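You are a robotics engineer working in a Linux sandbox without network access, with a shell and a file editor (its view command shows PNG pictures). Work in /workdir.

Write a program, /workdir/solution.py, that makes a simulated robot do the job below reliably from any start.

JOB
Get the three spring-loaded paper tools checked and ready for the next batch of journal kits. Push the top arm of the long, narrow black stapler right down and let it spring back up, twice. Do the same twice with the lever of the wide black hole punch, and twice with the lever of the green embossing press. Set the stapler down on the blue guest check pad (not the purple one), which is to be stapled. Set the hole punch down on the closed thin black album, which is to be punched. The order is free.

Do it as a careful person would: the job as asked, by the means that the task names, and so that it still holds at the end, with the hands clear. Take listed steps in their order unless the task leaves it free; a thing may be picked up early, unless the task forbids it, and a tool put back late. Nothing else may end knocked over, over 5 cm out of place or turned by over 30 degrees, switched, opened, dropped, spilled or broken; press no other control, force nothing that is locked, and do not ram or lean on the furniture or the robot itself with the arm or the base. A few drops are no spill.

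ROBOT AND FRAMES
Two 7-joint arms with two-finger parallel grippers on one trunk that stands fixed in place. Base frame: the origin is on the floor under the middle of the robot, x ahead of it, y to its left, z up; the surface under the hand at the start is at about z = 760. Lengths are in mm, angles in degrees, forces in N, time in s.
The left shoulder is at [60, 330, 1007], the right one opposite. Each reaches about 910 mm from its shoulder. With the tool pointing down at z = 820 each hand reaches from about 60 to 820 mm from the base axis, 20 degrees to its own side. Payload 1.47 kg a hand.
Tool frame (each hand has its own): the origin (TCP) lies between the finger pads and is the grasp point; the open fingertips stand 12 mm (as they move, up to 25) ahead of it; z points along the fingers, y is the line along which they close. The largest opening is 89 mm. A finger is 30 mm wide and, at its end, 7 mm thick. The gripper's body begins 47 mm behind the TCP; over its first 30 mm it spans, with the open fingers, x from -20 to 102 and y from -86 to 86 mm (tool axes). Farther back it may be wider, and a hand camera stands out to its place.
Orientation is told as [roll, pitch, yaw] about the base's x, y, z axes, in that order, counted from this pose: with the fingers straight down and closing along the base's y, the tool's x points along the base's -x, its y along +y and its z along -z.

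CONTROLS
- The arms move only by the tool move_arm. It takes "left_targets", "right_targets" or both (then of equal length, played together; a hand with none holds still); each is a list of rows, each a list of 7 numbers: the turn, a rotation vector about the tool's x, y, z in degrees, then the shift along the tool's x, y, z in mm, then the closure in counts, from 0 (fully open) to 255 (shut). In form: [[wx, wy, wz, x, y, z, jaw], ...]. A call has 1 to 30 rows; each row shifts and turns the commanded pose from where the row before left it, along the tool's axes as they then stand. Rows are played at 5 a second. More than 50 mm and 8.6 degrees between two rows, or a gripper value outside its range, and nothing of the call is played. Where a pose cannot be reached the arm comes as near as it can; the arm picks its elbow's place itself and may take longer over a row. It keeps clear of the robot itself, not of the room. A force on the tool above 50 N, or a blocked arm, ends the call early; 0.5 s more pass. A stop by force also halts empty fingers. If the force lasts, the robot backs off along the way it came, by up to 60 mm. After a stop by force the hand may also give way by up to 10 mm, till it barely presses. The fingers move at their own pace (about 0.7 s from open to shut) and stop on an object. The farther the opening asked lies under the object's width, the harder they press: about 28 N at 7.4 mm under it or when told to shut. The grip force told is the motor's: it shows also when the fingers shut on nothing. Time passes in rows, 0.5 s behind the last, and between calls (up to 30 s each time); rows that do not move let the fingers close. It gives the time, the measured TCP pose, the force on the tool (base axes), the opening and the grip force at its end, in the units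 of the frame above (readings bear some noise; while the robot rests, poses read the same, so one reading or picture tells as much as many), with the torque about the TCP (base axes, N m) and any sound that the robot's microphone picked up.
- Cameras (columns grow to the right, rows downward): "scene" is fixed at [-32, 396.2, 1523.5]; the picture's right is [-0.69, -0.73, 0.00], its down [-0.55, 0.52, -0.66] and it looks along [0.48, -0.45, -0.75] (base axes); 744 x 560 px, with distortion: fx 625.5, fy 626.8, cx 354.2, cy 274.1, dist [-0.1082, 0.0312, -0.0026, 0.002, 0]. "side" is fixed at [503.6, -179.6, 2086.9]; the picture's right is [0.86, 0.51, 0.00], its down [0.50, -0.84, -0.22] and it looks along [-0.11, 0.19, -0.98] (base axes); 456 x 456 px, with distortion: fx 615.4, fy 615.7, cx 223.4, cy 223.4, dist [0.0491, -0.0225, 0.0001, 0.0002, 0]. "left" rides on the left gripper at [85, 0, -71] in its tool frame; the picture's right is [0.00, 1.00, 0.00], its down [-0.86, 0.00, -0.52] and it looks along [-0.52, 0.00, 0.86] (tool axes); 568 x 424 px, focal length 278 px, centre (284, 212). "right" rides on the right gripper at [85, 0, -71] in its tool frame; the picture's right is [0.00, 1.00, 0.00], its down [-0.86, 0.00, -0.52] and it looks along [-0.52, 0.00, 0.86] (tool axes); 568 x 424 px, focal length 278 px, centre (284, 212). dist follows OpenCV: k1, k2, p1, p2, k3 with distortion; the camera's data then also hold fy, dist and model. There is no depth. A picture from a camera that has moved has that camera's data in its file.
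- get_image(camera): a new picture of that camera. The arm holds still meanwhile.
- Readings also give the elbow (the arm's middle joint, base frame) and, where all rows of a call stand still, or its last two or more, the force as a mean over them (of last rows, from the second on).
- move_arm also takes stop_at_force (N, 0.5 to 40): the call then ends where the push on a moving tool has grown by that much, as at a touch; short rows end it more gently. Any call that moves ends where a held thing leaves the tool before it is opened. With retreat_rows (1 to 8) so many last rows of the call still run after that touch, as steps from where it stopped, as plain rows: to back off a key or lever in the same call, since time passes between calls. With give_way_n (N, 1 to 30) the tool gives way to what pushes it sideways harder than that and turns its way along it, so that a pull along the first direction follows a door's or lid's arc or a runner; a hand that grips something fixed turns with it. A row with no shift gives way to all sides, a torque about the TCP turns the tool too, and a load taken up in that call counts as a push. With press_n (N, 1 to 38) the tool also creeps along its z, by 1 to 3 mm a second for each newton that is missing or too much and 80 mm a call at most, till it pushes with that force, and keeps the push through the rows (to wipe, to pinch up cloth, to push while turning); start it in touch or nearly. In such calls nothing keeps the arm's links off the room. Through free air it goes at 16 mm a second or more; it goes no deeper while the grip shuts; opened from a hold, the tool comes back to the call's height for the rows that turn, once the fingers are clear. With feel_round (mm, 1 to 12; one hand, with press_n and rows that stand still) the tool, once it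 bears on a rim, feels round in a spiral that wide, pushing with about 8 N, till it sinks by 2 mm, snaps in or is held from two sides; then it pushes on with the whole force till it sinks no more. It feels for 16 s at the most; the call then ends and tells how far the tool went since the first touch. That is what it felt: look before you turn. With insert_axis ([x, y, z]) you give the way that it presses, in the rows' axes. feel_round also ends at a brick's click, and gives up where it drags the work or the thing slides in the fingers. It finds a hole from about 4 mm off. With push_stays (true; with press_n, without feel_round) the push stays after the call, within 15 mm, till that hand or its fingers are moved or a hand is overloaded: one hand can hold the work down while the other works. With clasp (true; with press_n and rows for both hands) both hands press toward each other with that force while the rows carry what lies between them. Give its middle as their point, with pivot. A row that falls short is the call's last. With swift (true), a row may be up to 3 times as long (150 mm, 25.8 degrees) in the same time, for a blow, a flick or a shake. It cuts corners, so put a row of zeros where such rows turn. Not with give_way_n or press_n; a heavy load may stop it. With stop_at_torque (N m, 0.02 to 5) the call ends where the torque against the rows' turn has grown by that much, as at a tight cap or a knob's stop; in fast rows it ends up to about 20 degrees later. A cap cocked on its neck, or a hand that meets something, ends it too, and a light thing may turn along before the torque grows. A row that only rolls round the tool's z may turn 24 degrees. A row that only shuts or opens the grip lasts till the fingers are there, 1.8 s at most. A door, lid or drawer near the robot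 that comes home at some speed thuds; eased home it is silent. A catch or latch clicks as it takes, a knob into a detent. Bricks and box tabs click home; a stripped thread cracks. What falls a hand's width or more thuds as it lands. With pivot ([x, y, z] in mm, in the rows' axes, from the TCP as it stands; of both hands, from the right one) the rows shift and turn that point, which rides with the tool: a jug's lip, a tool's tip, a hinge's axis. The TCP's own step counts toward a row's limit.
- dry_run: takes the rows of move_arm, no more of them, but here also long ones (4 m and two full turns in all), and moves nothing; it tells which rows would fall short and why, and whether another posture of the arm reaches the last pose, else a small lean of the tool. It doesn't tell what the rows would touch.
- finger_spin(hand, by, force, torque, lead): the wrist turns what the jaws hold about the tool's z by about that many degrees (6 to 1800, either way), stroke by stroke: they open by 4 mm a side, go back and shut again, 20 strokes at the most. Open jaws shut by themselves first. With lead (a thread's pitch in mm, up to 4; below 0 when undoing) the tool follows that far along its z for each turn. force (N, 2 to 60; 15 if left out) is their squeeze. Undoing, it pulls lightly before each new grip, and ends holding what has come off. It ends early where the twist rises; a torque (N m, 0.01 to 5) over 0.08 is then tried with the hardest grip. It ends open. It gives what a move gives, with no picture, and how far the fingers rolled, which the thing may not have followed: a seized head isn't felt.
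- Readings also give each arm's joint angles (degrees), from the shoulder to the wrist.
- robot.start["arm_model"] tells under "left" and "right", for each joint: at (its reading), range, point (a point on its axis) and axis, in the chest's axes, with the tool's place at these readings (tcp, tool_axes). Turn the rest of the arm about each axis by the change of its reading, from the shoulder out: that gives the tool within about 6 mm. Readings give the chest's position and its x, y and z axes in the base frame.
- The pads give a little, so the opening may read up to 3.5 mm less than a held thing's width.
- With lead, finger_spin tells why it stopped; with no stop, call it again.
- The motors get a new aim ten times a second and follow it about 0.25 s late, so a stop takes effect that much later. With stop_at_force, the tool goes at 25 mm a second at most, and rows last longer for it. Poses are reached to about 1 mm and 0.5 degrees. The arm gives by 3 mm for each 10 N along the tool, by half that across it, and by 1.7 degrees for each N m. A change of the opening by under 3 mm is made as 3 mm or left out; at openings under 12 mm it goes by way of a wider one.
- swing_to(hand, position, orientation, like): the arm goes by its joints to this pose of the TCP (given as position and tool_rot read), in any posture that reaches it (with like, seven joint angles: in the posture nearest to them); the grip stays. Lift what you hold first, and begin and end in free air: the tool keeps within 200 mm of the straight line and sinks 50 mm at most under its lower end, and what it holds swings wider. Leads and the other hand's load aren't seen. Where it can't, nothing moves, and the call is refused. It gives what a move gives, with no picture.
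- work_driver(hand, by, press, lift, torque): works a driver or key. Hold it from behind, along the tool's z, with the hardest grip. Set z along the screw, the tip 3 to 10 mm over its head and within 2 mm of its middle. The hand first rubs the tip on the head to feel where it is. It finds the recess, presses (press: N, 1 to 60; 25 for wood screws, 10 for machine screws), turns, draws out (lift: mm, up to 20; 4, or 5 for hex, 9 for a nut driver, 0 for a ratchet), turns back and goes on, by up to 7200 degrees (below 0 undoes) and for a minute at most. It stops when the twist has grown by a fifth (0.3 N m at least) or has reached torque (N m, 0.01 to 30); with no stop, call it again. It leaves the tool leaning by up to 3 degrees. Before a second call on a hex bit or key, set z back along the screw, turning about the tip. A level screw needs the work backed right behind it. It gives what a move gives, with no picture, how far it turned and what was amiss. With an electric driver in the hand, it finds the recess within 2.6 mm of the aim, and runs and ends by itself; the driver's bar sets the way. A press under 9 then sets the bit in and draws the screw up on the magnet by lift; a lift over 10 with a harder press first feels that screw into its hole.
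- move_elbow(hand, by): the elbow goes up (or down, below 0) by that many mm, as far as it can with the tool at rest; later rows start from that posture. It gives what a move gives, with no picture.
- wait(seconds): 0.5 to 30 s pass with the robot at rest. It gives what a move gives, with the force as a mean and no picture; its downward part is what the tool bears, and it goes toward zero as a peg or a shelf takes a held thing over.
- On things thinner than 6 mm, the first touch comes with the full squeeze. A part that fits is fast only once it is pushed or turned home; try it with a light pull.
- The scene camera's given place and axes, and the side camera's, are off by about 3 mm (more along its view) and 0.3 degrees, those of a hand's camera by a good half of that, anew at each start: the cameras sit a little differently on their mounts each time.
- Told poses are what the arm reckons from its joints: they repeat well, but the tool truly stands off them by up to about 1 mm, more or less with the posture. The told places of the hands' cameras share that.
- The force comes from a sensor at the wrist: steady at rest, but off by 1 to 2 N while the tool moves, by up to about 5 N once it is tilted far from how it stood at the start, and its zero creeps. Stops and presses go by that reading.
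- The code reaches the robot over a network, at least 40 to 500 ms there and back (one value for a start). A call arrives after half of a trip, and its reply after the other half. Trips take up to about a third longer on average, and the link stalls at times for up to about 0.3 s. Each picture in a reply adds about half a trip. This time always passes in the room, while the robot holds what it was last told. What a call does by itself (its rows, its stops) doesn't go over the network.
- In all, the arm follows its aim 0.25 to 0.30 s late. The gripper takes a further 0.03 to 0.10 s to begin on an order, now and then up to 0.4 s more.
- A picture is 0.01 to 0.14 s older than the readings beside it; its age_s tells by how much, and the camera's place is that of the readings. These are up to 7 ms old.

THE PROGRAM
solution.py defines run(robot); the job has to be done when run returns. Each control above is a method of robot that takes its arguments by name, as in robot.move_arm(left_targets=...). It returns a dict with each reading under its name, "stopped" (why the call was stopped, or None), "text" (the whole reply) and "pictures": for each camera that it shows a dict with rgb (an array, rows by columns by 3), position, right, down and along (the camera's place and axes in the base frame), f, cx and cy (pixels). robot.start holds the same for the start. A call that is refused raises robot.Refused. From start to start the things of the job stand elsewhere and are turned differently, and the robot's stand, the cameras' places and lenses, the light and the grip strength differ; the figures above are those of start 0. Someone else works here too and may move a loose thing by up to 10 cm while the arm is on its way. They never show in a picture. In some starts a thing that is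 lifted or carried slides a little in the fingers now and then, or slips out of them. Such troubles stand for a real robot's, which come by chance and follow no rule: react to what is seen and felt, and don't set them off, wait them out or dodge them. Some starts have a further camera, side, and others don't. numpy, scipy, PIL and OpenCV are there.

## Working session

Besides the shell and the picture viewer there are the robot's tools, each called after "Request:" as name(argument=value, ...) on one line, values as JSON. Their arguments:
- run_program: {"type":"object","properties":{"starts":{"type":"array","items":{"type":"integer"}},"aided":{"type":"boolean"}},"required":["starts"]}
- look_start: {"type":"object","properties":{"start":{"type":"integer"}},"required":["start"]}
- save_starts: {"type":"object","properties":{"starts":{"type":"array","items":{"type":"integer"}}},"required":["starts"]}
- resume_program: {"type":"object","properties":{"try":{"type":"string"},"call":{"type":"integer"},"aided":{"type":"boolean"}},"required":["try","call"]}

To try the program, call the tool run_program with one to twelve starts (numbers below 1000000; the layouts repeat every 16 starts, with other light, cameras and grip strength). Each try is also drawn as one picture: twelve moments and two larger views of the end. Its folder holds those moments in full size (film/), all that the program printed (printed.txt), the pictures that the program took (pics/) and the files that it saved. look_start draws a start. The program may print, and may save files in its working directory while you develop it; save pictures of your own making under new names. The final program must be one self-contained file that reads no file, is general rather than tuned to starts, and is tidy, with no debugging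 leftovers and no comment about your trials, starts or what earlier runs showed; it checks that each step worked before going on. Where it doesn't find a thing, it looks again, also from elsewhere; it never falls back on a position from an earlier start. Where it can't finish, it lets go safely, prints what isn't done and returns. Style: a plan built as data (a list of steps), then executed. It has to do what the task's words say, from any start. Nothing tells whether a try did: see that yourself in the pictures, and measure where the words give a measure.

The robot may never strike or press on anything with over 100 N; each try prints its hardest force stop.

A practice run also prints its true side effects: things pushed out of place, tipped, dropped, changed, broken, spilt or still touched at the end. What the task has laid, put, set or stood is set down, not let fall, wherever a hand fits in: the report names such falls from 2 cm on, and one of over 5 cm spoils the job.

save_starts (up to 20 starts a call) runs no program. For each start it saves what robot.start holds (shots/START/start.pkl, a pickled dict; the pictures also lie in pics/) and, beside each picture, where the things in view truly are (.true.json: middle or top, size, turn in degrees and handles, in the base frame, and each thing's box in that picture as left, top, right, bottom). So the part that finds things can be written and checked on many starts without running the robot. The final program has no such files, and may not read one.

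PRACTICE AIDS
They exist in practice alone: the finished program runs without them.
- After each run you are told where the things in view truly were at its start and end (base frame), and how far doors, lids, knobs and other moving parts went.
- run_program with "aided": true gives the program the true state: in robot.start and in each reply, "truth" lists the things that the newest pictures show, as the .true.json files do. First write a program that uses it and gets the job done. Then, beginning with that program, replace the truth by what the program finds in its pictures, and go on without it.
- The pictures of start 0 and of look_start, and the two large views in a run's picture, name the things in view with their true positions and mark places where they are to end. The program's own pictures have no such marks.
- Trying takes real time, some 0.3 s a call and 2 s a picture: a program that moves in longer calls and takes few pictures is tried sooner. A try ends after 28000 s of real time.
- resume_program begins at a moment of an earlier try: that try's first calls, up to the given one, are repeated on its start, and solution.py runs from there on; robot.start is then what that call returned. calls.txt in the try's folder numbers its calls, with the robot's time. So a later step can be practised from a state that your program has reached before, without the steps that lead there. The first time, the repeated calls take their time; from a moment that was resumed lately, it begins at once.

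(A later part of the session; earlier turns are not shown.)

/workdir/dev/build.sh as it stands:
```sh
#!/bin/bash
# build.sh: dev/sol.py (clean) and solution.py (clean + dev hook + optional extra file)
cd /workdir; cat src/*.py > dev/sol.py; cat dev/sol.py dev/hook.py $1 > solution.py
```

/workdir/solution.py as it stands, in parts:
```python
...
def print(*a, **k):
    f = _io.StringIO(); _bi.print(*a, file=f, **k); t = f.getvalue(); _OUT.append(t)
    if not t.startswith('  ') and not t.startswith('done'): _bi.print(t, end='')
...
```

```bash
cd /workdir; cat src/g_steps.py
```

```text
def first_workable(choices, number, begin):
    """Begin with the first choice that is in reach; later attempts at a step prefer other choices."""
    skip = number // 2 % max(len(choices), 1)
    for choice in choices[skip:] + choices[:skip]:
        try:
            return begin(choice)
        except OutOfReach:
            continue
    raise OutOfReach("no hand gets there")


# ---------------------------------------------------------------- working a lever

@dataclass(frozen=True, eq=False)
class Lever:
    thing: Thing
    spot: tuple          # x and y, in the thing's axes, where the fingertips press
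    across: float        # the heading that lays the fingertips across the lever
    top: float           # height of the spot at rest
    bottom: float        # height of the fingertips with the lever at its stop
    spring: float        # the spring's force there

    def pose(self, place, heading, height):
        """The pose that has the shut fingertips over the spot at this height."""
        return place.to_base([*self.spot, height + 24.0]), place.axes @ tool_axes(heading, 0.0)


@dataclass(frozen=True)
class WorkLever:
    """Push a lever right down and let it spring back, so many times."""
    lever: Lever
    times: int

    def __str__(self):
        return f"work the lever of the {self.lever.thing.name} {self.times} times"

    def holds(self, cell):
        return cell.strokes[self.lever.thing] >= self.times

    def attempt(self, cell, number):
        lever, thing = self.lever, self.lever.thing
        if number or thing not in cell.places:
            cell.locate(thing)
        hand, heading = first_workable(self.choices(cell), number, lambda choice: self.approach(cell, *choice))
        place = cell.look_closely(hand, thing)
        cell.openings[hand] = 0.0
        cell.go(hand, [lever.pose(place, heading, max(SAFE_Z - place.z, lever.top + 30))], step=25.0)
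        cell.go(hand, [lever.pose(place, heading, lever.top + 20)], guard=6.0, rest=3)
        while not self.holds(cell):
            place = cell.look_closely(hand, thing)
            self.stroke(cell, hand, lambda height: lever.pose(place, heading, height))

    def choices(self, cell):
        """Hands with their headings and postures for the strokes, the best first."""
        lever, place = self.lever, cell.places[self.lever.thing]
        dots, choices = dotted(gripper_parts(0.0)), []
        for (hand, model), heading in itertools.product(cell.models.items(), (lever.across, lever.across + 180)):
            pose = lever.pose(place, heading, lever.bottom)
            crowded = clearance(dots @ pose[1].T + pose[0], cell.obstacles(lever.thing)) < 5
            for strain, joints in model.postures(pose)[:1]:
                track = model.follow(joints, line(pose, overhead(pose)))
                if track:
                    cost = strain + 5 * crowded + np.linalg.norm(pose[0] - model.shoulder) / 500
                    choices.append((cost, hand, heading, track[-1]))
        return [choice[1:] for choice in sorted(choices, key=lambda choice: choice[0])]

    def approach(self, cell, hand, heading, posture):
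        lowest = self.lever.pose(cell.places[self.lever.thing], heading, self.lever.bottom)
        cell.bring_overhead(hand, lowest, posture, JAW_SPAN)
        cell.check_reach(hand, [lowest])
        return hand, heading

    def stroke(self, cell, hand, pose_at):
        """Ease the lever down until it is felt at its stop, then let it up."""
        lever = self.lever
        free, floor = cell.push(hand), pose_at(0.0)[0][2]
        aim, missing = lever.bottom, lever.spring + 5
        way = [pose_at(aim + 5 - GIVE * lever.spring)]
        for _ in range(4):
            aim -= GIVE * (missing + 3)
            way = way + line(way[-1], pose_at(aim), step=1.8)
            cell.go(hand, way, guard=lever.spring + 22, rest=3)
            missing = lever.spring + 5 - (cell.push(hand) - free)
            height, way = cell.pose(hand)[0][2] - floor, way[-1:]
            if missing <= 0 or height < lever.bottom - 6:
                break
        if missing > 0 or abs(height - lever.bottom) > 6:
            cell.forget(lever.thing)
            raise StepFailed(f"the lever of the {lever.thing.name} was not felt at its stop")
        if not any(self.feels_raised(cell, hand, pose_at) for _ in range(2)):
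            cell.forget(lever.thing)
            raise StepFailed(f"the lever of the {lever.thing.name} was not felt to spring back")
        cell.strokes[lever.thing] += 1

    def feels_raised(self, cell, hand, pose_at):
        """Whether the lever presses against the fingers near its top; ends clear of it."""
        cell.go(hand, [pose_at(self.lever.top - 8)], step=6.0, rest=4)
        touching = cell.push(hand)
        cell.go(hand, [pose_at(self.lever.top + 20)], step=8.0, rest=4)
        return touching - cell.push(hand) > 0.5


# ---------------------------------------------------------------- setting a thing on another

@dataclass(frozen=True)
class SetOn:
    """Carry a load to the middle of a support and set it down there."""
    load: Load
    support: Thing

    def __str__(self):
        return f"set the {self.load.thing.name} on the {self.support.name}"

    def holds(self, cell):
        """Whether the load was last seen standing flat near the middle of the support."""
        if self.load.thing not in cell.places or self.support not in cell.places:
            return False
        offset = cell.places[self.support].to_local(cell.places[self.load.thing].origin)
        return bool((np.abs(offset) < 0.22 * np.array(self.support.size))[:2].all())

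    def attempt(self, cell, number):
        thing = self.load.thing
        cell.locate(thing, self.support)
        if self.holds(cell):
            return
        transfers = [Transfer(cell, self, carry) for carry in self.carries(cell.models, cell.places)]
        transfer = first_workable(transfers, number, Transfer.approach)
        try:
            transfer.take()
            transfer.bring()
        finally:
            transfer.let_go()
        cell.locate(thing, self.support)
        if not self.holds(cell):
            raise StepFailed(f"the {thing.name} is not seen on the {self.support.name}")

    def goals(self, places):
        return {angle: (seat(self.support, places[self.support], angle), cost) for angle, cost in self.load.turns}

    def carries(self, models, places):
        thing = self.load.thing
        return plan_carries(models, self.load, places[thing], self.goals(places), all_but(thing, places))


def effort(steps, models, places):
    """How hard some SetOn steps are when taken in this order; what one sets down may hinder the next."""
    places, total = dict(places), 0.0
    for step in steps:
        carries = step.carries(models, places) if {step.load.thing, step.support} <= places.keys() else []
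        total += carries[0].cost if carries else 100.0
        if carries:
            places[step.load.thing] = step.goals(places)[carries[0].angle][0]
    return total


class Transfer:
    """One try at a SetOn step, with one hand and one grip."""

    def __init__(self, cell, step, carry):
        self.cell, self.step, self.carry = cell, step, carry
        self.load, self.thing, self.hand, self.grip = step.load, step.load.thing, carry.hand, carry.grip
        self.legs = []           # what is left of the load's way, in short pieces
        self.trail = []          # the places that it has passed
        self.empty_push = 0.0
        self.hold = None         # the opening and the load's landmarks when the fingers had shut

    def approach(self):
        """Bring the open hand to where it enters the grip, looking at the load on the way."""
        cell, hand, grip = self.cell, self.hand, self.grip
        cell.bring_overhead(hand, grip.entry_pose(cell.places[self.thing]), self.carry.posture, grip.opening)
        place = cell.look_closely(hand, self.thing)
        entry = grip.entry_pose(place)
        self.plan_way(place, [entry, grip.pose(place)])
        cell.go(hand, [shifted(entry, max(SAFE_Z + 25 - entry[0][2], 0) * UP)], step=25.0)
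        place = cell.look_closely(hand, self.thing)
        cell.go(hand, [grip.entry_pose(place)], guard=6.0)
        if cell.look_closely(hand, self.thing).distance(place) < 5:
            cell.places[self.thing] = place      # the look from higher up is the more exact one
        return self

    def plan_way(self, start, way_in=()):
        """Find a clear way for the load, from the start to above the support, that the arm can follow."""
        cell, hand, grip, model = self.cell, self.hand, self.grip, self.cell.models[self.hand]
        track = model.follow(cell.joints(hand), line(cell.pose(hand), grip.pose(start)))
        goals, obstacles = self.step.goals(cell.places), cell.obstacles(self.thing)
        for angle in sorted(goals, key=lambda angle: abs(wrap(angle - self.carry.angle)))[:3]:
            goal = goals[angle][0]
            if track and hand_fits(grip, goal, obstacles):
                places = clear_route(model, track[-1], self.load, grip, start, goal, obstacles)[0]
                if places:
                    marks = [*places[::4], places[-1], goal]
                    cell.check_reach(hand, [*way_in, *map(grip.pose, marks), grip.entry_pose(goal)])
                    self.legs = [places[first:first + 2] for first in range(0, len(places), 2)]
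                    return
        raise OutOfReach(f"there is no clear way for the {self.thing.name}")

    def weight(self):
        """The weight that hangs on the hand; below zero where the hand presses down."""
        return self.empty_push - self.cell.push(self.hand)

    def check_grip(self, trouble):
        if abs(self.cell.width(self.hand) - self.grip.width) > 6:
            raise StepFailed(f"the {self.thing.name} {trouble}")

    def take(self):
        """Close the fingers on the load and lift it, checking its width and its weight."""
        cell, hand, place = self.cell, self.hand, self.cell.places[self.thing]
        cell.go(hand, [self.grip.entry_pose(place)], guard=7.0, rest=3)
        self.empty_push = cell.push(hand)
        cell.go(hand, [self.grip.pose(place)], guard=7.0)
        cell.set_jaws(hand, 0.0)
        self.check_grip("is not between the fingers")
        (view,) = cell.views([hand])
        self.hold = cell.width(hand), view.landmarks(self.thing.parts(place))
        self.shift([replace(place, z=place.z + 22)], guard=self.load.weight + 8)
        if self.weight() < 0.6 * self.load.weight:
            raise StepFailed(f"the weight of the {self.thing.name} is not felt")

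    def has_slid(self):
        """Whether the load now hangs otherwise, by the opening or by its edges in the hand's picture."""
        (width, landmarks), (view,) = self.hold, self.cell.views([self.hand])
        in_place = view.edge_maps("dark", self.load.play)[landmarks].mean()
        return abs(self.cell.width(self.hand) - width) > 0.9 or in_place < 0.58

    def shift(self, places, guard):
        """Move the load through some places and check that it hangs free in the fingers."""
        stopped = self.cell.move(self.hand, map(self.grip.pose, places), guard=guard, rest=3)
        self.trail += places[:1] if stopped else places
        self.cell.places[self.thing] = self.trail[-1]
        self.check_grip("slipped out of the fingers")
        if stopped:
            raise StepFailed(f"the {self.thing.name} does not hang free")
        if self.has_slid():
            raise StepFailed(f"the {self.thing.name} slid in the fingers")

    def bring(self):
        """Carry the load over the support, following the support if that has been moved meanwhile."""
        cell, support = self.cell, self.step.support
        for _ in range(4):
            aimed_at = cell.places[support]
            while self.legs and cell.places[support].distance(aimed_at) < 10:
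                before = cell.force(self.hand)
                self.shift(self.legs.pop(0), guard=5.0)
                change = cell.force(self.hand) - before
                if np.linalg.norm(change) > 1.3:
                    raise StepFailed(f"the {self.thing.name} touches something on its way")
                self.empty_push += change[2]      # the sensor's zero creeps
                if len(self.legs) in (0, 4):
                    cell.find(support, cell.views(cell.cameras))
            if cell.places[support].distance(aimed_at) < 10:
                return
            self.plan_way(replace(cell.places[self.thing], z=support.size[2] + cell.places[support].z))

    def back_off(self):
        """Take the load back along its trail until it is over a place where it will stand flat."""
        cell, way = self.cell, []
        for place in reversed(self.trail):
            way.append(self.grip.pose(place))
            if not on_an_edge(self.thing, place, cell.supports(self.thing)):
                if len(way) > 1 and not cell.move(self.hand, way[1:], guard=5.0, rest=3):
                    cell.places[self.thing] = place
                return

    def lower(self):
        """Lower the load until its weight is borne; above its seat, until it is pressed flat."""
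        cell, hand = self.cell, self.hand
        seated, lowest = (level + self.grip.point[2] for level in (cell.places[self.thing].z, DESK_Z - 1))
        cell.move(hand, [shifted(cell.aims[hand], min(seated + 4 - cell.aims[hand][0][2], 0) * UP)],
                  guard=self.weight() + 4, rest=3)
        for _ in range(20):
            height = cell.pose(hand)[0][2]
            if self.weight() < (-0.5 if height < seated + 1.5 else -3.5) or height < lowest:
                return
            cell.move(hand, [shifted(cell.aims[hand], -1.8 * UP)], rest=3)

    def let_go(self):
        """Set down whatever hangs on the hand, open it, and take it out the way it came in."""
        cell, hand, grip = self.cell, self.hand, self.grip
        if self.weight() > 0.6 * self.load.weight:
            self.back_off()
        cell.places[self.thing] = settled(self.thing, cell.places[self.thing], cell.supports(self.thing))
        if cell.openings[hand] == 0 and self.weight() > 0.6:
            self.lower()
        cell.set_jaws(hand, grip.opening)
        tcp, tool = cell.aims[hand]
        way_out = tool @ grip.axes.T @ grip.entry
        cell.move(hand, [(tcp + 1.3 * way_out, tool)], guard=8.0)


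# ---------------------------------------------------------------- the job

LEVER_STEPS = [
    WorkLever(Lever(STAPLER, spot=(-55.0, 0.0), across=90.0, top=61.0, bottom=41.0, spring=4.0), times=2),
    WorkLever(Lever(PUNCH, spot=(0.0, -34.0), across=0.0, top=74.0, bottom=52.5, spring=14.0), times=2),
    WorkLever(Lever(PRESS, spot=(0.0, -57.0), across=0.0, top=94.0, bottom=66.5, spring=8.0), times=2),
]
CARRY_STEPS = [SetOn(STAPLER_LOAD, PAD), SetOn(PUNCH_LOAD, ALBUM)]
PASSES = 3       # a step that is blocked at first may work once the others are done
ATTEMPTS = 3     # at each step in each pass


def make_plan(cell):
    """The levers first, then the two things to be carried in the order that is easier here."""
    with contextlib.suppress(StepFailed, cell.robot.Refused):
        cell.locate(*THINGS)
    easiest = min(itertools.permutations(CARRY_STEPS), key=lambda steps: effort(steps, cell.models, cell.places))
    return [*LEVER_STEPS, *easiest]


def execute(plan, cell):
    troubles = {}
    for passed, step, attempt in itertools.product(range(PASSES), plan, range(ATTEMPTS)):
        if step.holds(cell):
            continue
        try:
            step.attempt(cell, passed * ATTEMPTS + attempt)
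        except (StepFailed, cell.robot.Refused) as trouble:
            troubles[step] = trouble
            print(f"{step}: {trouble}")
    cell.park()
    for step in plan:
        print(f"done: {step}" if step.holds(cell) else f"NOT DONE: {step} ({troubles.get(step, 'undone since')})")


def run(robot):
    cell = Cell(robot)
    execute(make_plan(cell), cell)
```

```bash
cd /workdir; cp -r src src_bak4; sed -i 's/(cell.places\[self.thing\].z, DESK_Z - 1))/(cell.places[self.thing].z, DESK_Z - 4))/' src/g_steps.py; grep -n "DESK_Z - 4" src/g_steps.py
for f in src/*.py; do echo "$f: $(tail -c 20 $f | od -c | tail -3 | head -2 | tr -s ' ' | tr '\n' ' ')"; done
dev/build.sh; awk 'length>120{print FILENAME": "FNR": "length}' dev/sol.py; python -m pyflakes dev/sol.py 2>&1 | head; python -m pycodestyle --max-line-length=120 dev/sol.py 2>&1 | head; grep -n -B3 -A2 '^# -----' dev/sol.py | head -80
```

```text
267:        seated, lowest = (level + self.grip.point[2] for level in (cell.places[self.thing].z, DESK_Z - 4))
src/a_head.py: 0000000 e l f . y - o t h e r . y ) 0000020 ) \n \n \n 
src/b_things.py: 0000000 u p p o r t s . i t e m s ( ) ) 0000020 \n \n \n \n 
src/c_arm.py: 0000000 \n r e t u r n p a r t 0000020 s \n \n \n 
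src/d_see.py: 0000000 r e t u r n s i g h t i n g 0000020 s \n \n \n 
src/e_plan.py: 0000000 r e t u r n c a r r i e 0000020 s \n \n \n 
src/f_cell.py: 0000000 e r e i t w a s s e e n " 0000020 ) \n \n \n 
src/g_steps.py: 0000000 e _ p l a n ( c e l l ) , c e 0000020 l l ) \n 
python3.13: No module named pyflakes
python3.13: No module named pycodestyle
33-    """The chosen hand or posture does not get there; another one may."""
34-
35-
36:# ---------------------------------------------------------------- geometry
37-
38-def turn(axis, degrees):
--
109-        return float(np.hypot(self.x - other.x, self.y - other.y))
110-
111-
112:# ---------------------------------------------------------------- the things
113-
114-@dataclass(frozen=True, eq=False)
--
216-
217-
218-
219:# ---------------------------------------------------------------- the arms
220-
221-SWIVEL = np.array([0.0, 0.0, 1.0, 0.0, 0.4, 0.0, 0.0])      # joints best kept near zero
--
350-    return parts
351-
352-
353:# ---------------------------------------------------------------- seeing
354-
355-def direction_index(right, down):
--
600-    return sightings
601-
602-
603:# ---------------------------------------------------------------- choosing hands, grips and ways
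604-
605-def dotted(parts):
--
809-    return carries
810-
811-
812:# ---------------------------------------------------------------- the robot in its room
813-
814-SAFE_Z = DESK_Z + 125        # fingertips above this height pass over all the things
--
1050-    raise OutOfReach("no hand gets there")
1051-
1052-
1053:# ---------------------------------------------------------------- working a lever
1054-
1055-@dataclass(frozen=True, eq=False)
--
1141-        return touching - cell.push(hand) > 0.5
1142-
1143-
1144:# ---------------------------------------------------------------- setting a thing on another
1145-
1146-@dataclass(frozen=True)
--
1328-        cell.move(hand, [(tcp + 1.3 * way_out, tool)], guard=8.0)
1329-
1330-
1331:# ---------------------------------------------------------------- the job
1332-
1333-LEVER_STEPS = [
```

```bash
cd /workdir; python - <<'E'
s=open('src/b_things.py').read().rstrip('\n')+'\n\n\n'
open('src/b_things.py','w').write(s)
E
dev/build.sh; cp dev/sol.py solution.py
python - <<'E'
import ast,collections,re
src=open('/workdir/solution.py').read()
t=ast.parse(src)
words=collections.Counter(re.findall(r'[A-Za-z_]\w*',re.sub(r'(""".*?"""|#[^\n]*)','',src,flags=re.S)))
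names=set()
for n in ast.walk(t):
    if isinstance(n,(ast.FunctionDef,ast.ClassDef)): names.add(n.name)
    if isinstance(n,ast.Name) and isinstance(n.ctx,ast.Store): names.add(n.id)
    if isinstance(n,ast.Attribute) and isinstance(n.ctx,ast.Store): names.add(n.attr)
    if isinstance(n,ast.alias): names.add(n.asname or n.name)
    if isinstance(n,ast.arg): names.add(n.arg)
print([n for n in names if words[n]<2])
# unused locals / args per function
for f in ast.walk(t):
    if isinstance(f,ast.FunctionDef):
        st={n.id for n in ast.walk(f) if isinstance(n,ast.Name) and isinstance(n.ctx,ast.Store)}|{a.arg for a in f.args.args}
        ld={n.id for n in ast.walk(f) if isinstance(n,ast.Name) and isinstance(n.ctx,ast.Load)}
        u=st-ld-{'_','self'}
        if u: print(f.name,u)
E
grep -nE "truth|open\(|pickle|imwrite|start ?[0-9]" solution.py
```

```text
['run']
```

Request:
run_program(starts=[100,101,102,103,104,105,106,107,108,109,110,111])

```text
start 100: the program ran to its end; ended at 292 s after 171 calls; force stops 0; side effects: none; picture: runs/019_start100/film.png
truly, at the start (base frame, mm): stapler arm middle [325.0, 113.0, 801.0], turned to -0.0 degrees (shut 0.0, open 9.0); hole punch lever middle [397.0, -59.0, 818.0], turned to -0.0 degrees (shut 0.0, open 16.0); embossing press lever middle [418.0, -230.0, 808.0], turned to -13.0 degrees (shut -13.0, open 0.0); stapler middle [324.0, 112.0, 776.0], turned 35.0 degrees; guest check pad middle [680.0, 53.0, 771.0], turned -126.0 degrees; hole punch middle [400.0, -69.0, 779.0], turned -166.0 degrees; black album middle [626.0, -84.0, 766.0], turned 88.0 degrees; embossing press middle [435.0, -230.0, 781.0], turned -90.0 degrees; black album cover middle [626.0, -81.0, 771.0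], turned to -0.0 degrees (shut 0.0, open 178.0); kraft backing card middle [625.0, -285.0, 760.0], turned -92.0 degrees; sleigh envelope middle [654.0, 276.0, 765.0], turned -113.0 degrees; top check of the blue pad middle [675.0, 56.0, 774.0], turned to -0.0 degrees (shut 0.0, open 170.0); teddy bear envelope middle [693.0, 268.0, 766.0], turned -113.0 degrees; framed journal card middle [625.0, -430.0, 760.0], turned -2.0 degrees; top check of the purple pad middle [683.0, 57.0, 767.0], turned to -0.0 degrees (shut 0.0, open 170.0); guest check pad middle [688.0, 55.0, 764.0], turned -115.0 degrees
truly, at the end (base frame, mm): stapler arm middle [679.0, 56.0, 815.0], turned to -0.0 degrees (shut 0.0, open 9.0); hole punch lever middle [616.0, -82.0, 830.0], turned to -0.0 degrees (shut 0.0, open 16.0); embossing press lever middle [418.0, -230.0, 808.0], turned to -13.0 degrees (shut -13.0, open 0.0); stapler middle [680.0, 56.0, 790.0], turned 144.0 degrees; guest check pad middle [680.0, 53.0, 770.0], turned -126.0 degrees; hole punch middle [626.0, -83.0, 791.0], turned -93.0 degrees; black album middle [626.0, -84.0, 766.0], turned 88.0 degrees; embossing press middle [435.0, -230.0, 781.0], turned -90.0 degrees; framed journal card middle [625.0, -430.0, 760.0], turned -2.0 degrees
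truly, parts that move: stapler arm turns from 0 (shut) to 9 (open) degrees: -0 at the start, -0 to 9 on the way, -0 at the end; hole punch lever turns from 0 (shut) to 16 (open) degrees: -0 at the start, -0 to 16 on the way, -0 at the end; embossing press lever turns from -13 (shut) to 0 (open) degrees: -13 at the start, -13 to 0 on the way, -13 at the end; black album cover turns from 0 (shut) to 178 (open) degrees: -0 at the start, -0 to -0 on the way, -0 at the end; top check of the blue pad turns from 0 (shut) to 170 (open) degrees: -0 at the start, -0 to -0 on the way, -0 at the end; top check of the purple pad turns from 0 (shut) to 170 (open) degrees: -0 at the start, -0 to -0 on the way, -0 at the end
done: work the lever of the stapler 2 times
done: work the lever of the hole punch 2 times
done: work the lever of the embossing press 2 times
done: set the stapler on the blue guest check pad
done: set the hole punch on the black album

start 101: the program ran to its end; ended at 332 s after 184 calls; force stops 0; side effects: none; picture: runs/019_start101/film.png
truly, at the start (base frame, mm): stapler arm middle [340.0, 270.0, 801.0], turned to -0.0 degrees (shut 0.0, open 9.0); hole punch lever middle [426.0, -19.0, 818.0], turned to -0.0 degrees (shut 0.0, open 16.0); embossing press lever middle [417.0, -330.0, 808.0], turned to -13.0 degrees (shut -13.0, open 0.0); stapler middle [339.0, 269.0, 776.0], turned 28.0 degrees; guest check pad middle [680.0, -47.0, 771.0], turned -126.0 degrees; hole punch middle [422.0, -28.0, 779.0], turned 155.0 degrees; black album middle [637.0, -216.0, 766.0], turned 87.0 degrees; embossing press middle [435.0, -330.0, 781.0], turned -90.0 degrees; sleigh envelope middle [654.0, 176.0, 765.0], turned -113.0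 degrees
truly, at the end (base frame, mm): stapler arm middle [679.0, -48.0, 815.0], turned to -0.0 degrees (shut 0.0, open 9.0); hole punch lever middle [643.0, -206.0, 830.0], turned to -0.0 degrees (shut 0.0, open 16.0); embossing press lever middle [418.0, -330.0, 808.0], turned to -13.0 degrees (shut -13.0, open 0.0); stapler middle [678.0, -47.0, 790.0], turned -35.0 degrees; guest check pad middle [680.0, -47.0, 770.0], turned -126.0 degrees; hole punch middle [642.0, -216.0, 791.0], turned 176.0 degrees; black album middle [637.0, -216.0, 766.0], turned 87.0 degrees; embossing press middle [435.0, -330.0, 781.0], turned -90.0 degrees; kraft backing card middle [625.0, -385.0, 760.0], turned -92.0 degrees; framed journal card middle [625.0, -530.0, 760.0], turned -2.0 degrees
truly, parts that move: stapler arm turns from 0 (shut) to 9 (open) degrees: -0 at the start, -0 to 9 on the way, -0 at the end; hole punch lever turns from 0 (shut) to 16 (open) degrees: -0 at the start, -0 to 16 on the way, -0 at the end; embossing press lever turns from -13 (shut) to 0 (open) degrees: -13 at the start, -13 to 0 on the way, -13 at the end; top check of the blue pad turns from 0 (shut) to 170 (open) degrees: -0 at the start, -0 to -0 on the way, -0 at the end; top check of the purple pad turns from 0 (shut) to 170 (open) degrees: -0 at the start, -0 to -0 on the way, -0 at the end; black album cover turns from 0 (shut) to 178 (open) degrees: -0 at the start, -0 to -0 on the way, -0 at the end; red marbled book cover turns from 0 (shut) to 178 (open) degrees: -0 at the start, -0 to -0 on the way, -0 at the end
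done: work the lever of the stapler 2 times
done: work the lever of the hole punch 2 times
done: work the lever of the embossing press 2 times
done: set the hole punch on the black album
done: set the stapler on the blue guest check pad

start 102: the program ran to its end; ended at 333 s after 182 calls; force stops 0; side effects: none; picture: runs/019_start102/film.png
truly, at the start (base frame, mm): stapler arm middle [500.0, 189.0, 801.0], turned to -0.0 degrees (shut 0.0, open 9.0); hole punch lever middle [383.0, 29.0, 818.0], turned to -0.0 degrees (shut 0.0, open 16.0); embossing press lever middle [468.0, -330.0, 808.0], turned to -13.0 degrees (shut -13.0, open 0.0); stapler middle [500.0, 188.0, 776.0], turned 94.0 degrees; guest check pad middle [730.0, -47.0, 771.0], turned -126.0 degrees; hole punch middle [374.0, 33.0, 779.0], turned 66.0 degrees; black album middle [676.0, -184.0, 766.0], turned 88.0 degrees; embossing press middle [485.0, -330.0, 781.0], turned -90.0 degrees
truly, at the end (base frame, mm): stapler arm middle [728.0, -45.0, 815.0], turned to -0.0 degrees (shut 0.0, open 9.0); hole punch lever middle [673.0, -194.0, 830.0], turned to -0.0 degrees (shut 0.0, open 16.0); embossing press lever middle [468.0, -330.0, 808.0], turned to -13.0 degrees (shut -13.0, open 0.0); stapler middle [727.0, -44.0, 790.0], turned -36.0 degrees; guest check pad middle [730.0, -47.0, 770.0], turned -126.0 degrees; hole punch middle [673.0, -183.0, 791.0], turned -3.0 degrees; black album middle [676.0, -184.0, 766.0], turned 88.0 degrees; embossing press middle [485.0, -330.0, 781.0], turned -90.0 degrees
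truly, parts that move: stapler arm turns from 0 (shut) to 9 (open) degrees: -0 at the start, -0 to 9 on the way, -0 at the end; hole punch lever turns from 0 (shut) to 16 (open) degrees: -0 at the start, -0 to 16 on the way, -0 at the end; embossing press lever turns from -13 (shut) to 0 (open) degrees: -13 at the start, -13 to 0 on the way, -13 at the end; top check of the blue pad turns from 0 (shut) to 170 (open) degrees: -0 at the start, -0 to -0 on the way, -0 at the end; top check of the purple pad turns from 0 (shut) to 170 (open) degrees: -0 at the start, -0 to -0 on the way, -0 at the end; black album cover turns from 0 (shut) to 178 (open) degrees: -0 at the start, -0 to -0 on the way, -0 at the end
done: work the lever of the stapler 2 times
done: work the lever of the hole punch 2 times
done: work the lever of the embossing press 2 times
done: set the stapler on the blue guest check pad
done: set the hole punch on the black album

start 103: the program ran to its end; ended at 284 s after 172 calls; force stops 0; side effects: none; picture: runs/019_start103/film.png
truly, at the start (base frame, mm): stapler arm middle [559.0, 129.0, 801.0], turned to -0.0 degrees (shut 0.0, open 9.0); hole punch lever middle [393.0, 52.0, 818.0], turned to -0.0 degrees (shut 0.0, open 16.0); embossing press lever middle [468.0, -280.0, 808.0], turned to -13.0 degrees (shut -13.0, open 0.0); stapler middle [559.0, 130.0, 776.0], turned -95.0 degrees; guest check pad middle [730.0, 3.0, 771.0], turned -126.0 degrees; hole punch middle [393.0, 42.0, 779.0], turned -178.0 degrees; black album middle [676.0, -134.0, 766.0], turned 88.0 degrees; embossing press middle [485.0, -280.0, 781.0], turned -90.0 degrees; sleigh envelope middle [704.0, 226.0, 765.0], turned -113.0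 degrees; teddy bear envelope middle [743.0, 218.0, 766.0], turned -113.0 degrees; grey receipt card middle [724.0, 313.0, 769.0], turned -92.0 degrees
truly, at the end (base frame, mm): stapler arm middle [730.0, 5.0, 815.0], turned to -0.0 degrees (shut 0.0, open 9.0); hole punch lever middle [677.0, -124.0, 830.0], turned to -0.0 degrees (shut 0.0, open 16.0); embossing press lever middle [468.0, -280.0, 808.0], turned to -13.0 degrees (shut -13.0, open 0.0); stapler middle [729.0, 6.0, 790.0], turned -36.0 degrees; guest check pad middle [730.0, 3.0, 770.0], turned -126.0 degrees; hole punch middle [677.0, -134.0, 791.0], turned 177.0 degrees; black album middle [676.0, -134.0, 766.0], turned 88.0 degrees; embossing press middle [485.0, -280.0, 781.0], turned -90.0 degrees
truly, parts that move: stapler arm turns from 0 (shut) to 9 (open) degrees: -0 at the start, -0 to 9 on the way, -0 at the end; hole punch lever turns from 0 (shut) to 16 (open) degrees: -0 at the start, -0 to 16 on the way, -0 at the end; embossing press lever turns from -13 (shut) to 0 (open) degrees: -13 at the start, -13 to 0 on the way, -13 at the end; top check of the blue pad turns from 0 (shut) to 170 (open) degrees: -0 at the start, -0 to -0 on the way, -0 at the end; top check of the purple pad turns from 0 (shut) to 170 (open) degrees: -0 at the start, -0 to -0 on the way, -0 at the end; black album cover turns from 0 (shut) to 178 (open) degrees: -0 at the start, -0 to -0 on the way, -0 at the end; red marbled book cover turns from 0 (shut) to 178 (open) degrees: -0 at the start, -0 to -0 on the way, -0 at the end
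done: work the lever of the stapler 2 times
done: work the lever of the hole punch 2 times
done: work the lever of the embossing press 2 times
done: set the hole punch on the black album
done: set the stapler on the blue guest check pad

start 104: the program ran to its end; ended at 299 s after 181 calls; force stops 0; side effects: none; picture: runs/019_start104/film.png
truly, at the start (base frame, mm): stapler arm middle [569.0, 338.0, 801.0], turned to -0.0 degrees (shut 0.0, open 9.0); hole punch lever middle [437.0, 127.0, 818.0], turned to -0.0 degrees (shut 0.0, open 16.0); embossing press lever middle [518.0, -230.0, 808.0], turned to -13.0 degrees (shut -13.0, open 0.0); stapler middle [570.0, 337.0, 776.0], turned 151.0 degrees; guest check pad middle [780.0, 53.0, 771.0], turned -126.0 degrees; hole punch middle [439.0, 117.0, 779.0], turned -166.0 degrees; black album middle [726.0, -84.0, 766.0], turned 88.0 degrees; embossing press middle [535.0, -230.0, 781.0], turned -90.0 degrees
truly, at the end (base frame, mm): stapler arm middle [778.0, 50.0, 815.0], turned to -0.0 degrees (shut 0.0, open 9.0); hole punch lever middle [717.0, -85.0, 830.0], turned to -0.0 degrees (shut 0.0, open 16.0); embossing press lever middle [518.0, -230.0, 808.0], turned to -13.0 degrees (shut -13.0, open 0.0); stapler middle [779.0, 50.0, 789.0], turned 144.0 degrees; guest check pad middle [780.0, 53.0, 770.0], turned -126.0 degrees; hole punch middle [727.0, -85.0, 791.0], turned -93.0 degrees; black album middle [726.0, -84.0, 766.0], turned 88.0 degrees
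truly, parts that move: stapler arm turns from 0 (shut) to 9 (open) degrees: -0 at the start, -0 to 9 on the way, -0 at the end; hole punch lever turns from 0 (shut) to 16 (open) degrees: -0 at the start, -0 to 16 on the way, -0 at the end; embossing press lever turns from -13 (shut) to 0 (open) degrees: -13 at the start, -13 to 0 on the way, -13 at the end; top check of the blue pad turns from 0 (shut) to 170 (open) degrees: -0 at the start, -0 to -0 on the way, -0 at the end; top check of the purple pad turns from 0 (shut) to 170 (open) degrees: -0 at the start, -0 to -0 on the way, -0 at the end; black album cover turns from 0 (shut) to 178 (open) degrees: -0 at the start, -0 to -0 on the way, -0 at the end
done: work the lever of the stapler 2 times
done: work the lever of the hole punch 2 times
done: work the lever of the embossing press 2 times
done: set the stapler on the blue guest check pad
done: set the hole punch on the black album

start 105: the program ran to its end; ended at 338 s after 182 calls; force stops 0; side effects: none; picture: runs/019_start105/film.png
truly, at the start (base frame, mm): stapler arm middle [569.0, 428.0, 801.0], turned to -0.0 degrees (shut 0.0, open 9.0); hole punch lever middle [451.0, 116.0, 818.0], turned to -0.0 degrees (shut 0.0, open 16.0); embossing press lever middle [518.0, -180.0, 808.0], turned to -13.0 degrees (shut -13.0, open 0.0); stapler middle [569.0, 427.0, 776.0], turned 76.0 degrees; guest check pad middle [780.0, 103.0, 771.0], turned -126.0 degrees; hole punch middle [446.0, 125.0, 779.0], turned 28.0 degrees; black album middle [726.0, -34.0, 766.0], turned 88.0 degrees; embossing press middle [535.0, -180.0, 781.0], turned -90.0 degrees; sleigh envelope middle [754.0, 326.0, 765.0], turned -113.0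 degrees; grey receipt card middle [774.0, 413.0, 769.0], turned -92.0 degrees; teddy bear envelope middle [793.0, 318.0, 766.0], turned -113.0 degrees; manila tag card middle [774.0, 466.0, 768.0], turned -80.0 degrees; postage stamp middle [802.0, 400.0, 769.0], turned -83.0 degrees
truly, at the end (base frame, mm): stapler arm middle [780.0, 103.0, 815.0], turned to -0.0 degrees (shut 0.0, open 9.0); hole punch lever middle [725.0, -44.0, 830.0], turned to -0.0 degrees (shut 0.0, open 16.0); embossing press lever middle [518.0, -180.0, 808.0], turned to -13.0 degrees (shut -13.0, open 0.0); stapler middle [782.0, 102.0, 790.0], turned 144.0 degrees; guest check pad middle [780.0, 103.0, 770.0], turned -126.0 degrees; hole punch middle [726.0, -34.0, 791.0], turned -3.0 degrees; black album middle [726.0, -34.0, 766.0], turned 88.0 degrees
truly, parts that move: stapler arm turns from 0 (shut) to 9 (open) degrees: -0 at the start, -0 to 9 on the way, -0 at the end; hole punch lever turns from 0 (shut) to 16 (open) degrees: -0 at the start, -0 to 16 on the way, -0 at the end; embossing press lever turns from -13 (shut) to 0 (open) degrees: -13 at the start, -13 to 0 on the way, -13 at the end; black album cover turns from 0 (shut) to 178 (open) degrees: -0 at the start, -0 to -0 on the way, -0 at the end; top check of the blue pad turns from 0 (shut) to 170 (open) degrees: -0 at the start, -0 to -0 on the way, -0 at the end; top check of the purple pad turns from 0 (shut) to 170 (open) degrees: -0 at the start, -0 to -0 on the way, -0 at the end
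done: work the lever of the stapler 2 times
done: work the lever of the hole punch 2 times
done: work the lever of the embossing press 2 times
done: set the stapler on the blue guest check pad
done: set the hole punch on the black album

start 106: the program ran to its end; ended at 366 s after 217 calls; force stops 0; side effects: none; picture: runs/019_start106/film.png
truly, at the start (base frame, mm): stapler arm middle [437.0, 422.0, 801.0], turned to -0.0 degrees (shut 0.0, open 9.0); hole punch lever middle [485.0, 124.0, 818.0], turned to -0.0 degrees (shut 0.0, open 16.0); embossing press lever middle [468.0, -180.0, 808.0], turned to -13.0 degrees (shut -13.0, open 0.0); stapler middle [437.0, 421.0, 776.0], turned 95.0 degrees; guest check pad middle [730.0, 103.0, 771.0], turned -126.0 degrees; hole punch middle [487.0, 134.0, 779.0], turned -13.0 degrees; black album middle [718.0, -75.0, 766.0], turned 92.0 degrees; embossing press middle [485.0, -180.0, 781.0], turned -90.0 degrees; black album cover middle [718.0, -72.0, 771.0], turned to -0.0 degrees (shut 0.0, open 178.0)
truly, at the end (base frame, mm): stapler arm middle [730.0, 104.0, 815.0], turned to -0.0 degrees (shut 0.0, open 9.0); hole punch lever middle [706.0, -75.0, 830.0], turned to -0.0 degrees (shut 0.0, open 16.0); embossing press lever middle [468.0, -180.0, 808.0], turned to -13.0 degrees (shut -13.0, open 0.0); stapler middle [731.0, 104.0, 790.0], turned 144.0 degrees; guest check pad middle [729.0, 103.0, 770.0], turned -126.0 degrees; hole punch middle [716.0, -75.0, 791.0], turned -87.0 degrees; black album middle [718.0, -75.0, 766.0], turned 92.0 degrees
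truly, parts that move: stapler arm turns from 0 (shut) to 9 (open) degrees: -0 at the start, -0 to 9 on the way, -0 at the end; hole punch lever turns from 0 (shut) to 16 (open) degrees: -0 at the start, -0 to 16 on the way, -0 at the end; embossing press lever turns from -13 (shut) to 0 (open) degrees: -13 at the start, -13 to 0 on the way, -13 at the end; black album cover turns from 0 (shut) to 178 (open) degrees: -0 at the start, -0 to -0 on the way, -0 at the end; top check of the blue pad turns from 0 (shut) to 170 (open) degrees: -0 at the start, -0 to -0 on the way, -0 at the end; top check of the purple pad turns from 0 (shut) to 170 (open) degrees: -0 at the start, -0 to -0 on the way, -0 at the end
set the hole punch on the black album: the right hand was stopped: stopped in row 2 (right hand): the force on the tool changed by as much as was asked; the commanded pose now lies on the row's line, as far along as the tool got
set the hole punch on the black album: the right hand was stopped: stopped in row 2 (right hand): the force on the tool changed by as much as was asked; the commanded pose now lies on the row's line, as far along as the tool got
done: work the lever of the stapler 2 times
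done: work the lever of the hole punch 2 times
done: work the lever of the embossing press 2 times
done: set the stapler on the blue guest check pad
done: set the hole punch on the black album

start 107: the program ran to its end; ended at 374 s after 204 calls; force stops 0; side effects: none; picture: runs/019_start107/film.png
truly, at the start (base frame, mm): stapler arm middle [413.0, 377.0, 801.0], turned to -0.0 degrees (shut 0.0, open 9.0); hole punch lever middle [455.0, -29.0, 818.0], turned to -0.0 degrees (shut 0.0, open 16.0); embossing press lever middle [418.0, -230.0, 808.0], turned to -13.0 degrees (shut -13.0, open 0.0); stapler middle [412.0, 378.0, 776.0], turned -35.0 degrees; guest check pad middle [680.0, 53.0, 771.0], turned -126.0 degrees; hole punch middle [465.0, -28.0, 779.0], turned -83.0 degrees; black album middle [626.0, -84.0, 766.0], turned 88.0 degrees; embossing press middle [435.0, -230.0, 781.0], turned -90.0 degrees; black album cover middle [626.0, -81.0, 771.0], turned to -0.0 degrees (shut 0.0, open 178.0)
truly, at the end (base frame, mm): stapler arm middle [682.0, 53.0, 815.0], turned to -0.0 degrees (shut 0.0, open 9.0); hole punch lever middle [630.0, -84.0, 830.0], turned to -0.0 degrees (shut 0.0, open 16.0); embossing press lever middle [418.0, -230.0, 808.0], turned to -13.0 degrees (shut -13.0, open 0.0); stapler middle [681.0, 54.0, 790.0], turned -35.0 degrees; guest check pad middle [680.0, 53.0, 770.0], turned -126.0 degrees; hole punch middle [640.0, -85.0, 791.0], turned -95.0 degrees; black album middle [639.0, -86.0, 766.0], turned 85.0 degrees; embossing press middle [435.0, -230.0, 781.0], turned -90.0 degrees; framed journal card middle [625.0, -430.0, 760.0], turned -2.0 degrees
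truly, parts that move: stapler arm turns from 0 (shut) to 9 (open) degrees: -0 at the start, -0 to 9 on the way, -0 at the end; hole punch lever turns from 0 (shut) to 16 (open) degrees: -0 at the start, -0 to 16 on the way, -0 at the end; embossing press lever turns from -13 (shut) to 0 (open) degrees: -13 at the start, -13 to 0 on the way, -13 at the end; black album cover turns from 0 (shut) to 178 (open) degrees: -0 at the start, -0 to -0 on the way, -0 at the end; top check of the blue pad turns from 0 (shut) to 170 (open) degrees: -0 at the start, -0 to -0 on the way, -0 at the end; top check of the purple pad turns from 0 (shut) to 170 (open) degrees: -0 at the start, -0 to -0 on the way, -0 at the end
set the hole punch on the black album: the hole punch does not hang free
done: work the lever of the stapler 2 times
done: work the lever of the hole punch 2 times
done: work the lever of the embossing press 2 times
done: set the stapler on the blue guest check pad
done: set the hole punch on the black album

start 108: the program ran to its end; ended at 292 s after 177 calls; force stops 0; side effects: none; picture: runs/019_start108/film.png
truly, at the start (base frame, mm): stapler arm middle [372.0, 152.0, 801.0], turned to -0.0 degrees (shut 0.0, open 9.0); hole punch lever middle [487.0, -127.0, 818.0], turned to -0.0 degrees (shut 0.0, open 16.0); embossing press lever middle [467.0, -330.0, 808.0], turned to -13.0 degrees (shut -13.0, open 0.0); stapler middle [373.0, 153.0, 776.0], turned -114.0 degrees; guest check pad middle [730.0, -47.0, 771.0], turned -126.0 degrees; hole punch middle [483.0, -117.0, 779.0], turned 20.0 degrees; black album middle [652.0, -230.0, 766.0], turned -180.0 degrees; embossing press middle [485.0, -330.0, 781.0], turned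 -90.0 degrees; black album cover middle [648.0, -230.0, 771.0], turned to -0.0 degrees (shut 0.0, open 178.0); kraft backing card middle [675.0, -385.0, 760.0], turned -92.0 degrees
truly, at the end (base frame, mm): stapler arm middle [730.0, -45.0, 815.0], turned to -0.0 degrees (shut 0.0, open 9.0); hole punch lever middle [647.0, -237.0, 830.0], turned to -0.0 degrees (shut 0.0, open 16.0); embossing press lever middle [468.0, -330.0, 808.0], turned to -13.0 degrees (shut -13.0, open 0.0); stapler middle [729.0, -44.0, 790.0], turned -36.0 degrees; guest check pad middle [730.0, -47.0, 770.0], turned -126.0 degrees; hole punch middle [650.0, -227.0, 791.0], turned -13.0 degrees; black album middle [652.0, -230.0, 766.0], turned -180.0 degrees; embossing press middle [485.0, -330.0, 781.0], turned -90.0 degrees
truly, parts that move: stapler arm turns from 0 (shut) to 9 (open) degrees: -0 at the start, -0 to 9 on the way, -0 at the end; hole punch lever turns from 0 (shut) to 16 (open) degrees: -0 at the start, -0 to 16 on the way, -0 at the end; embossing press lever turns from -13 (shut) to 0 (open) degrees: -13 at the start, -13 to 0 on the way, -13 at the end; black album cover turns from 0 (shut) to 178 (open) degrees: -0 at the start, -0 to -0 on the way, -0 at the end; top check of the blue pad turns from 0 (shut) to 170 (open) degrees: -0 at the start, -0 to -0 on the way, -0 at the end; top check of the purple pad turns from 0 (shut) to 170 (open) degrees: -0 at the start, -0 to -0 on the way, -0 at the end
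done: work the lever of the stapler 2 times
done: work the lever of the hole punch 2 times
done: work the lever of the embossing press 2 times
done: set the stapler on the blue guest check pad
done: set the hole punch on the black album

start 109: the program ran to its end; ended at 286 s after 174 calls; force stops 0; side effects: none; picture: runs/019_start109/film.png
truly, at the start (base frame, mm): stapler arm middle [509.0, 139.0, 801.0], turned to -0.0 degrees (shut 0.0, open 9.0); hole punch lever middle [445.0, -52.0, 818.0], turned to -0.0 degrees (shut 0.0, open 16.0); embossing press lever middle [518.0, -230.0, 808.0], turned to -13.0 degrees (shut -13.0, open 0.0); stapler middle [510.0, 138.0, 776.0], turned 140.0 degrees; guest check pad middle [780.0, 53.0, 771.0], turned -126.0 degrees; hole punch middle [441.0, -42.0, 779.0], turned 22.0 degrees; black album middle [726.0, -84.0, 766.0], turned 88.0 degrees; embossing press middle [535.0, -230.0, 781.0], turned -90.0 degrees
truly, at the end (base frame, mm): stapler arm middle [779.0, 54.0, 815.0], turned to -0.0 degrees (shut 0.0, open 9.0); hole punch lever middle [726.0, -98.0, 830.0], turned to -0.0 degrees (shut 0.0, open 16.0); embossing press lever middle [518.0, -230.0, 808.0], turned to -13.0 degrees (shut -13.0, open 0.0); stapler middle [781.0, 53.0, 790.0], turned 144.0 degrees; guest check pad middle [780.0, 53.0, 770.0], turned -126.0 degrees; hole punch middle [726.0, -88.0, 791.0], turned 0.0 degrees; black album middle [727.0, -84.0, 766.0], turned 87.0 degrees
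truly, parts that move: stapler arm turns from 0 (shut) to 9 (open) degrees: -0 at the start, -0 to 9 on the way, -0 at the end; hole punch lever turns from 0 (shut) to 16 (open) degrees: -0 at the start, -0 to 16 on the way, -0 at the end; embossing press lever turns from -13 (shut) to 0 (open) degrees: -13 at the start, -13 to 0 on the way, -13 at the end; top check of the blue pad turns from 0 (shut) to 170 (open) degrees: -0 at the start, -0 to -0 on the way, -0 at the end; top check of the purple pad turns from 0 (shut) to 170 (open) degrees: -0 at the start, -0 to -0 on the way, -0 at the end; black album cover turns from 0 (shut) to 178 (open) degrees: -0 at the start, -0 to -0 on the way, -0 at the end
done: work the lever of the stapler 2 times
done: work the lever of the hole punch 2 times
done: work the lever of the embossing press 2 times
done: set the stapler on the blue guest check pad
done: set the hole punch on the black album

start 110: the program ran to its end; ended at 397 s after 194 calls; force stops 0; side effects: none; picture: runs/019_start110/film.png
truly, at the start (base frame, mm): stapler arm middle [521.0, 447.0, 801.0], turned to -0.0 degrees (shut 0.0, open 9.0); hole punch lever middle [533.0, 287.0, 818.0], turned to -0.0 degrees (shut 0.0, open 16.0); embossing press lever middle [518.0, -130.0, 808.0], turned to -13.0 degrees (shut -13.0, open 0.0); stapler middle [520.0, 448.0, 776.0], turned -41.0 degrees; guest check pad middle [780.0, 153.0, 771.0], turned -126.0 degrees; hole punch middle [528.0, 278.0, 779.0], turned 153.0 degrees; black album middle [805.0, -30.0, 766.0], turned 108.0 degrees; embossing press middle [535.0, -130.0, 781.0], turned -90.0 degrees
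truly, at the end (base frame, mm): stapler arm middle [777.0, 151.0, 815.0], turned to -0.0 degrees (shut 0.0, open 9.0); hole punch lever middle [798.0, -26.0, 830.0], turned to -0.0 degrees (shut 0.0, open 16.0); embossing press lever middle [518.0, -130.0, 808.0], turned to -13.0 degrees (shut -13.0, open 0.0); stapler middle [778.0, 151.0, 789.0], turned 144.0 degrees; guest check pad middle [780.0, 153.0, 770.0], turned -126.0 degrees; hole punch middle [803.0, -35.0, 791.0], turned -147.0 degrees; black album middle [805.0, -30.0, 766.0], turned 108.0 degrees
truly, parts that move: stapler arm turns from 0 (shut) to 9 (open) degrees: -0 at the start, -0 to 9 on the way, -0 at the end; hole punch lever turns from 0 (shut) to 16 (open) degrees: -0 at the start, -0 to 16 on the way, -0 at the end; embossing press lever turns from -13 (shut) to 0 (open) degrees: -13 at the start, -13 to 0 on the way, -13 at the end; top check of the blue pad turns from 0 (shut) to 170 (open) degrees: -0 at the start, -0 to -0 on the way, -0 at the end; top check of the purple pad turns from 0 (shut) to 170 (open) degrees: -0 at the start, -0 to -0 on the way, -0 at the end; black album cover turns from 0 (shut) to 178 (open) degrees: -0 at the start, -0 to -0 on the way, -0 at the end; red marbled book cover turns from 0 (shut) to 178 (open) degrees: -0 at the start, -0 to -0 on the way, -0 at the end
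done: work the lever of the stapler 2 times
done: work the lever of the hole punch 2 times
done: work the lever of the embossing press 2 times
done: set the stapler on the blue guest check pad
done: set the hole punch on the black album

start 111: the program ran to its end; ended at 295 s after 168 calls; force stops 0; side effects: none; picture: runs/019_start111/film.png
truly, at the start (base frame, mm): stapler arm middle [392.0, 124.0, 801.0], turned to -0.0 degrees (shut 0.0, open 9.0); hole punch lever middle [402.0, -70.0, 818.0], turned to -0.0 degrees (shut 0.0, open 16.0); embossing press lever middle [368.0, -230.0, 808.0], turned to -13.0 degrees (shut -13.0, open 0.0); stapler middle [391.0, 125.0, 776.0], turned -67.0 degrees; guest check pad middle [630.0, 53.0, 771.0], turned -126.0 degrees; hole punch middle [408.0, -79.0, 779.0], turned -146.0 degrees; black album middle [670.0, -134.0, 766.0], turned 83.0 degrees; embossing press middle [385.0, -230.0, 781.0], turned -90.0 degrees; kraft backing card middle [575.0, -285.0, 760.0], turned -92.0 degrees; black album cover middle [670.0, -131.0, 771.0], turned to -0.0 degrees (shut 0.0, open 178.0); framed journal card middle [575.0, -430.0, 760.0], turned -2.0 degrees; order card middle [700.0, -285.0, 760.0], turned -88.0 degrees; top check of the blue pad middle [625.0, 56.0, 774.0], turned to -0.0 degrees (shut 0.0, open 170.0); top check of the purple pad middle [633.0, 57.0, 767.0], turned to -0.0 degrees (shut 0.0, open 170.0); sleigh envelope middle [604.0, 276.0, 765.0], turned -113.0 degrees; guest check pad middle [638.0, 55.0, 764.0], turned -115.0 degrees
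truly, at the end (base frame, mm): stapler arm middle [635.0, 49.0, 815.0], turned to -0.0 degrees (shut 0.0, open 9.0); hole punch lever middle [662.0, -134.0, 830.0], turned to -0.0 degrees (shut 0.0, open 16.0); embossing press lever middle [368.0, -230.0, 808.0], turned to -13.0 degrees (shut -13.0, open 0.0); stapler middle [634.0, 50.0, 790.0], turned -36.0 degrees; guest check pad middle [630.0, 53.0, 770.0], turned -126.0 degrees; hole punch middle [672.0, -135.0, 791.0], turned -97.0 degrees; black album middle [670.0, -134.0, 766.0], turned 83.0 degrees; framed journal card middle [575.0, -430.0, 760.0], turned -2.0 degrees; embossing press middle [385.0, -230.0, 781.0], turned -90.0 degrees; manila tag card middle [624.0, 416.0, 768.0], turned -80.0 degrees; grey receipt card middle [624.0, 363.0, 769.0], turned -92.0 degrees; kraft backing card middle [575.0, -285.0, 760.0], turned -92.0 degrees
truly, parts that move: stapler arm turns from 0 (shut) to 9 (open) degrees: -0 at the start, -0 to 9 on the way, -0 at the end; hole punch lever turns from 0 (shut) to 16 (open) degrees: -0 at the start, -0 to 16 on the way, -0 at the end; embossing press lever turns from -13 (shut) to 0 (open) degrees: -13 at the start, -13 to 0 on the way, -13 at the end; black album cover turns from 0 (shut) to 178 (open) degrees: -0 at the start, -0 to -0 on the way, -0 at the end; top check of the blue pad turns from 0 (shut) to 170 (open) degrees: -0 at the start, -0 to -0 on the way, -0 at the end; top check of the purple pad turns from 0 (shut) to 170 (open) degrees: -0 at the start, -0 to -0 on the way, -0 at the end
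done: work the lever of the stapler 2 times
done: work the lever of the hole punch 2 times
done: work the lever of the embossing press 2 times
done: set the stapler on the blue guest check pad
done: set the hole punch on the black album
```

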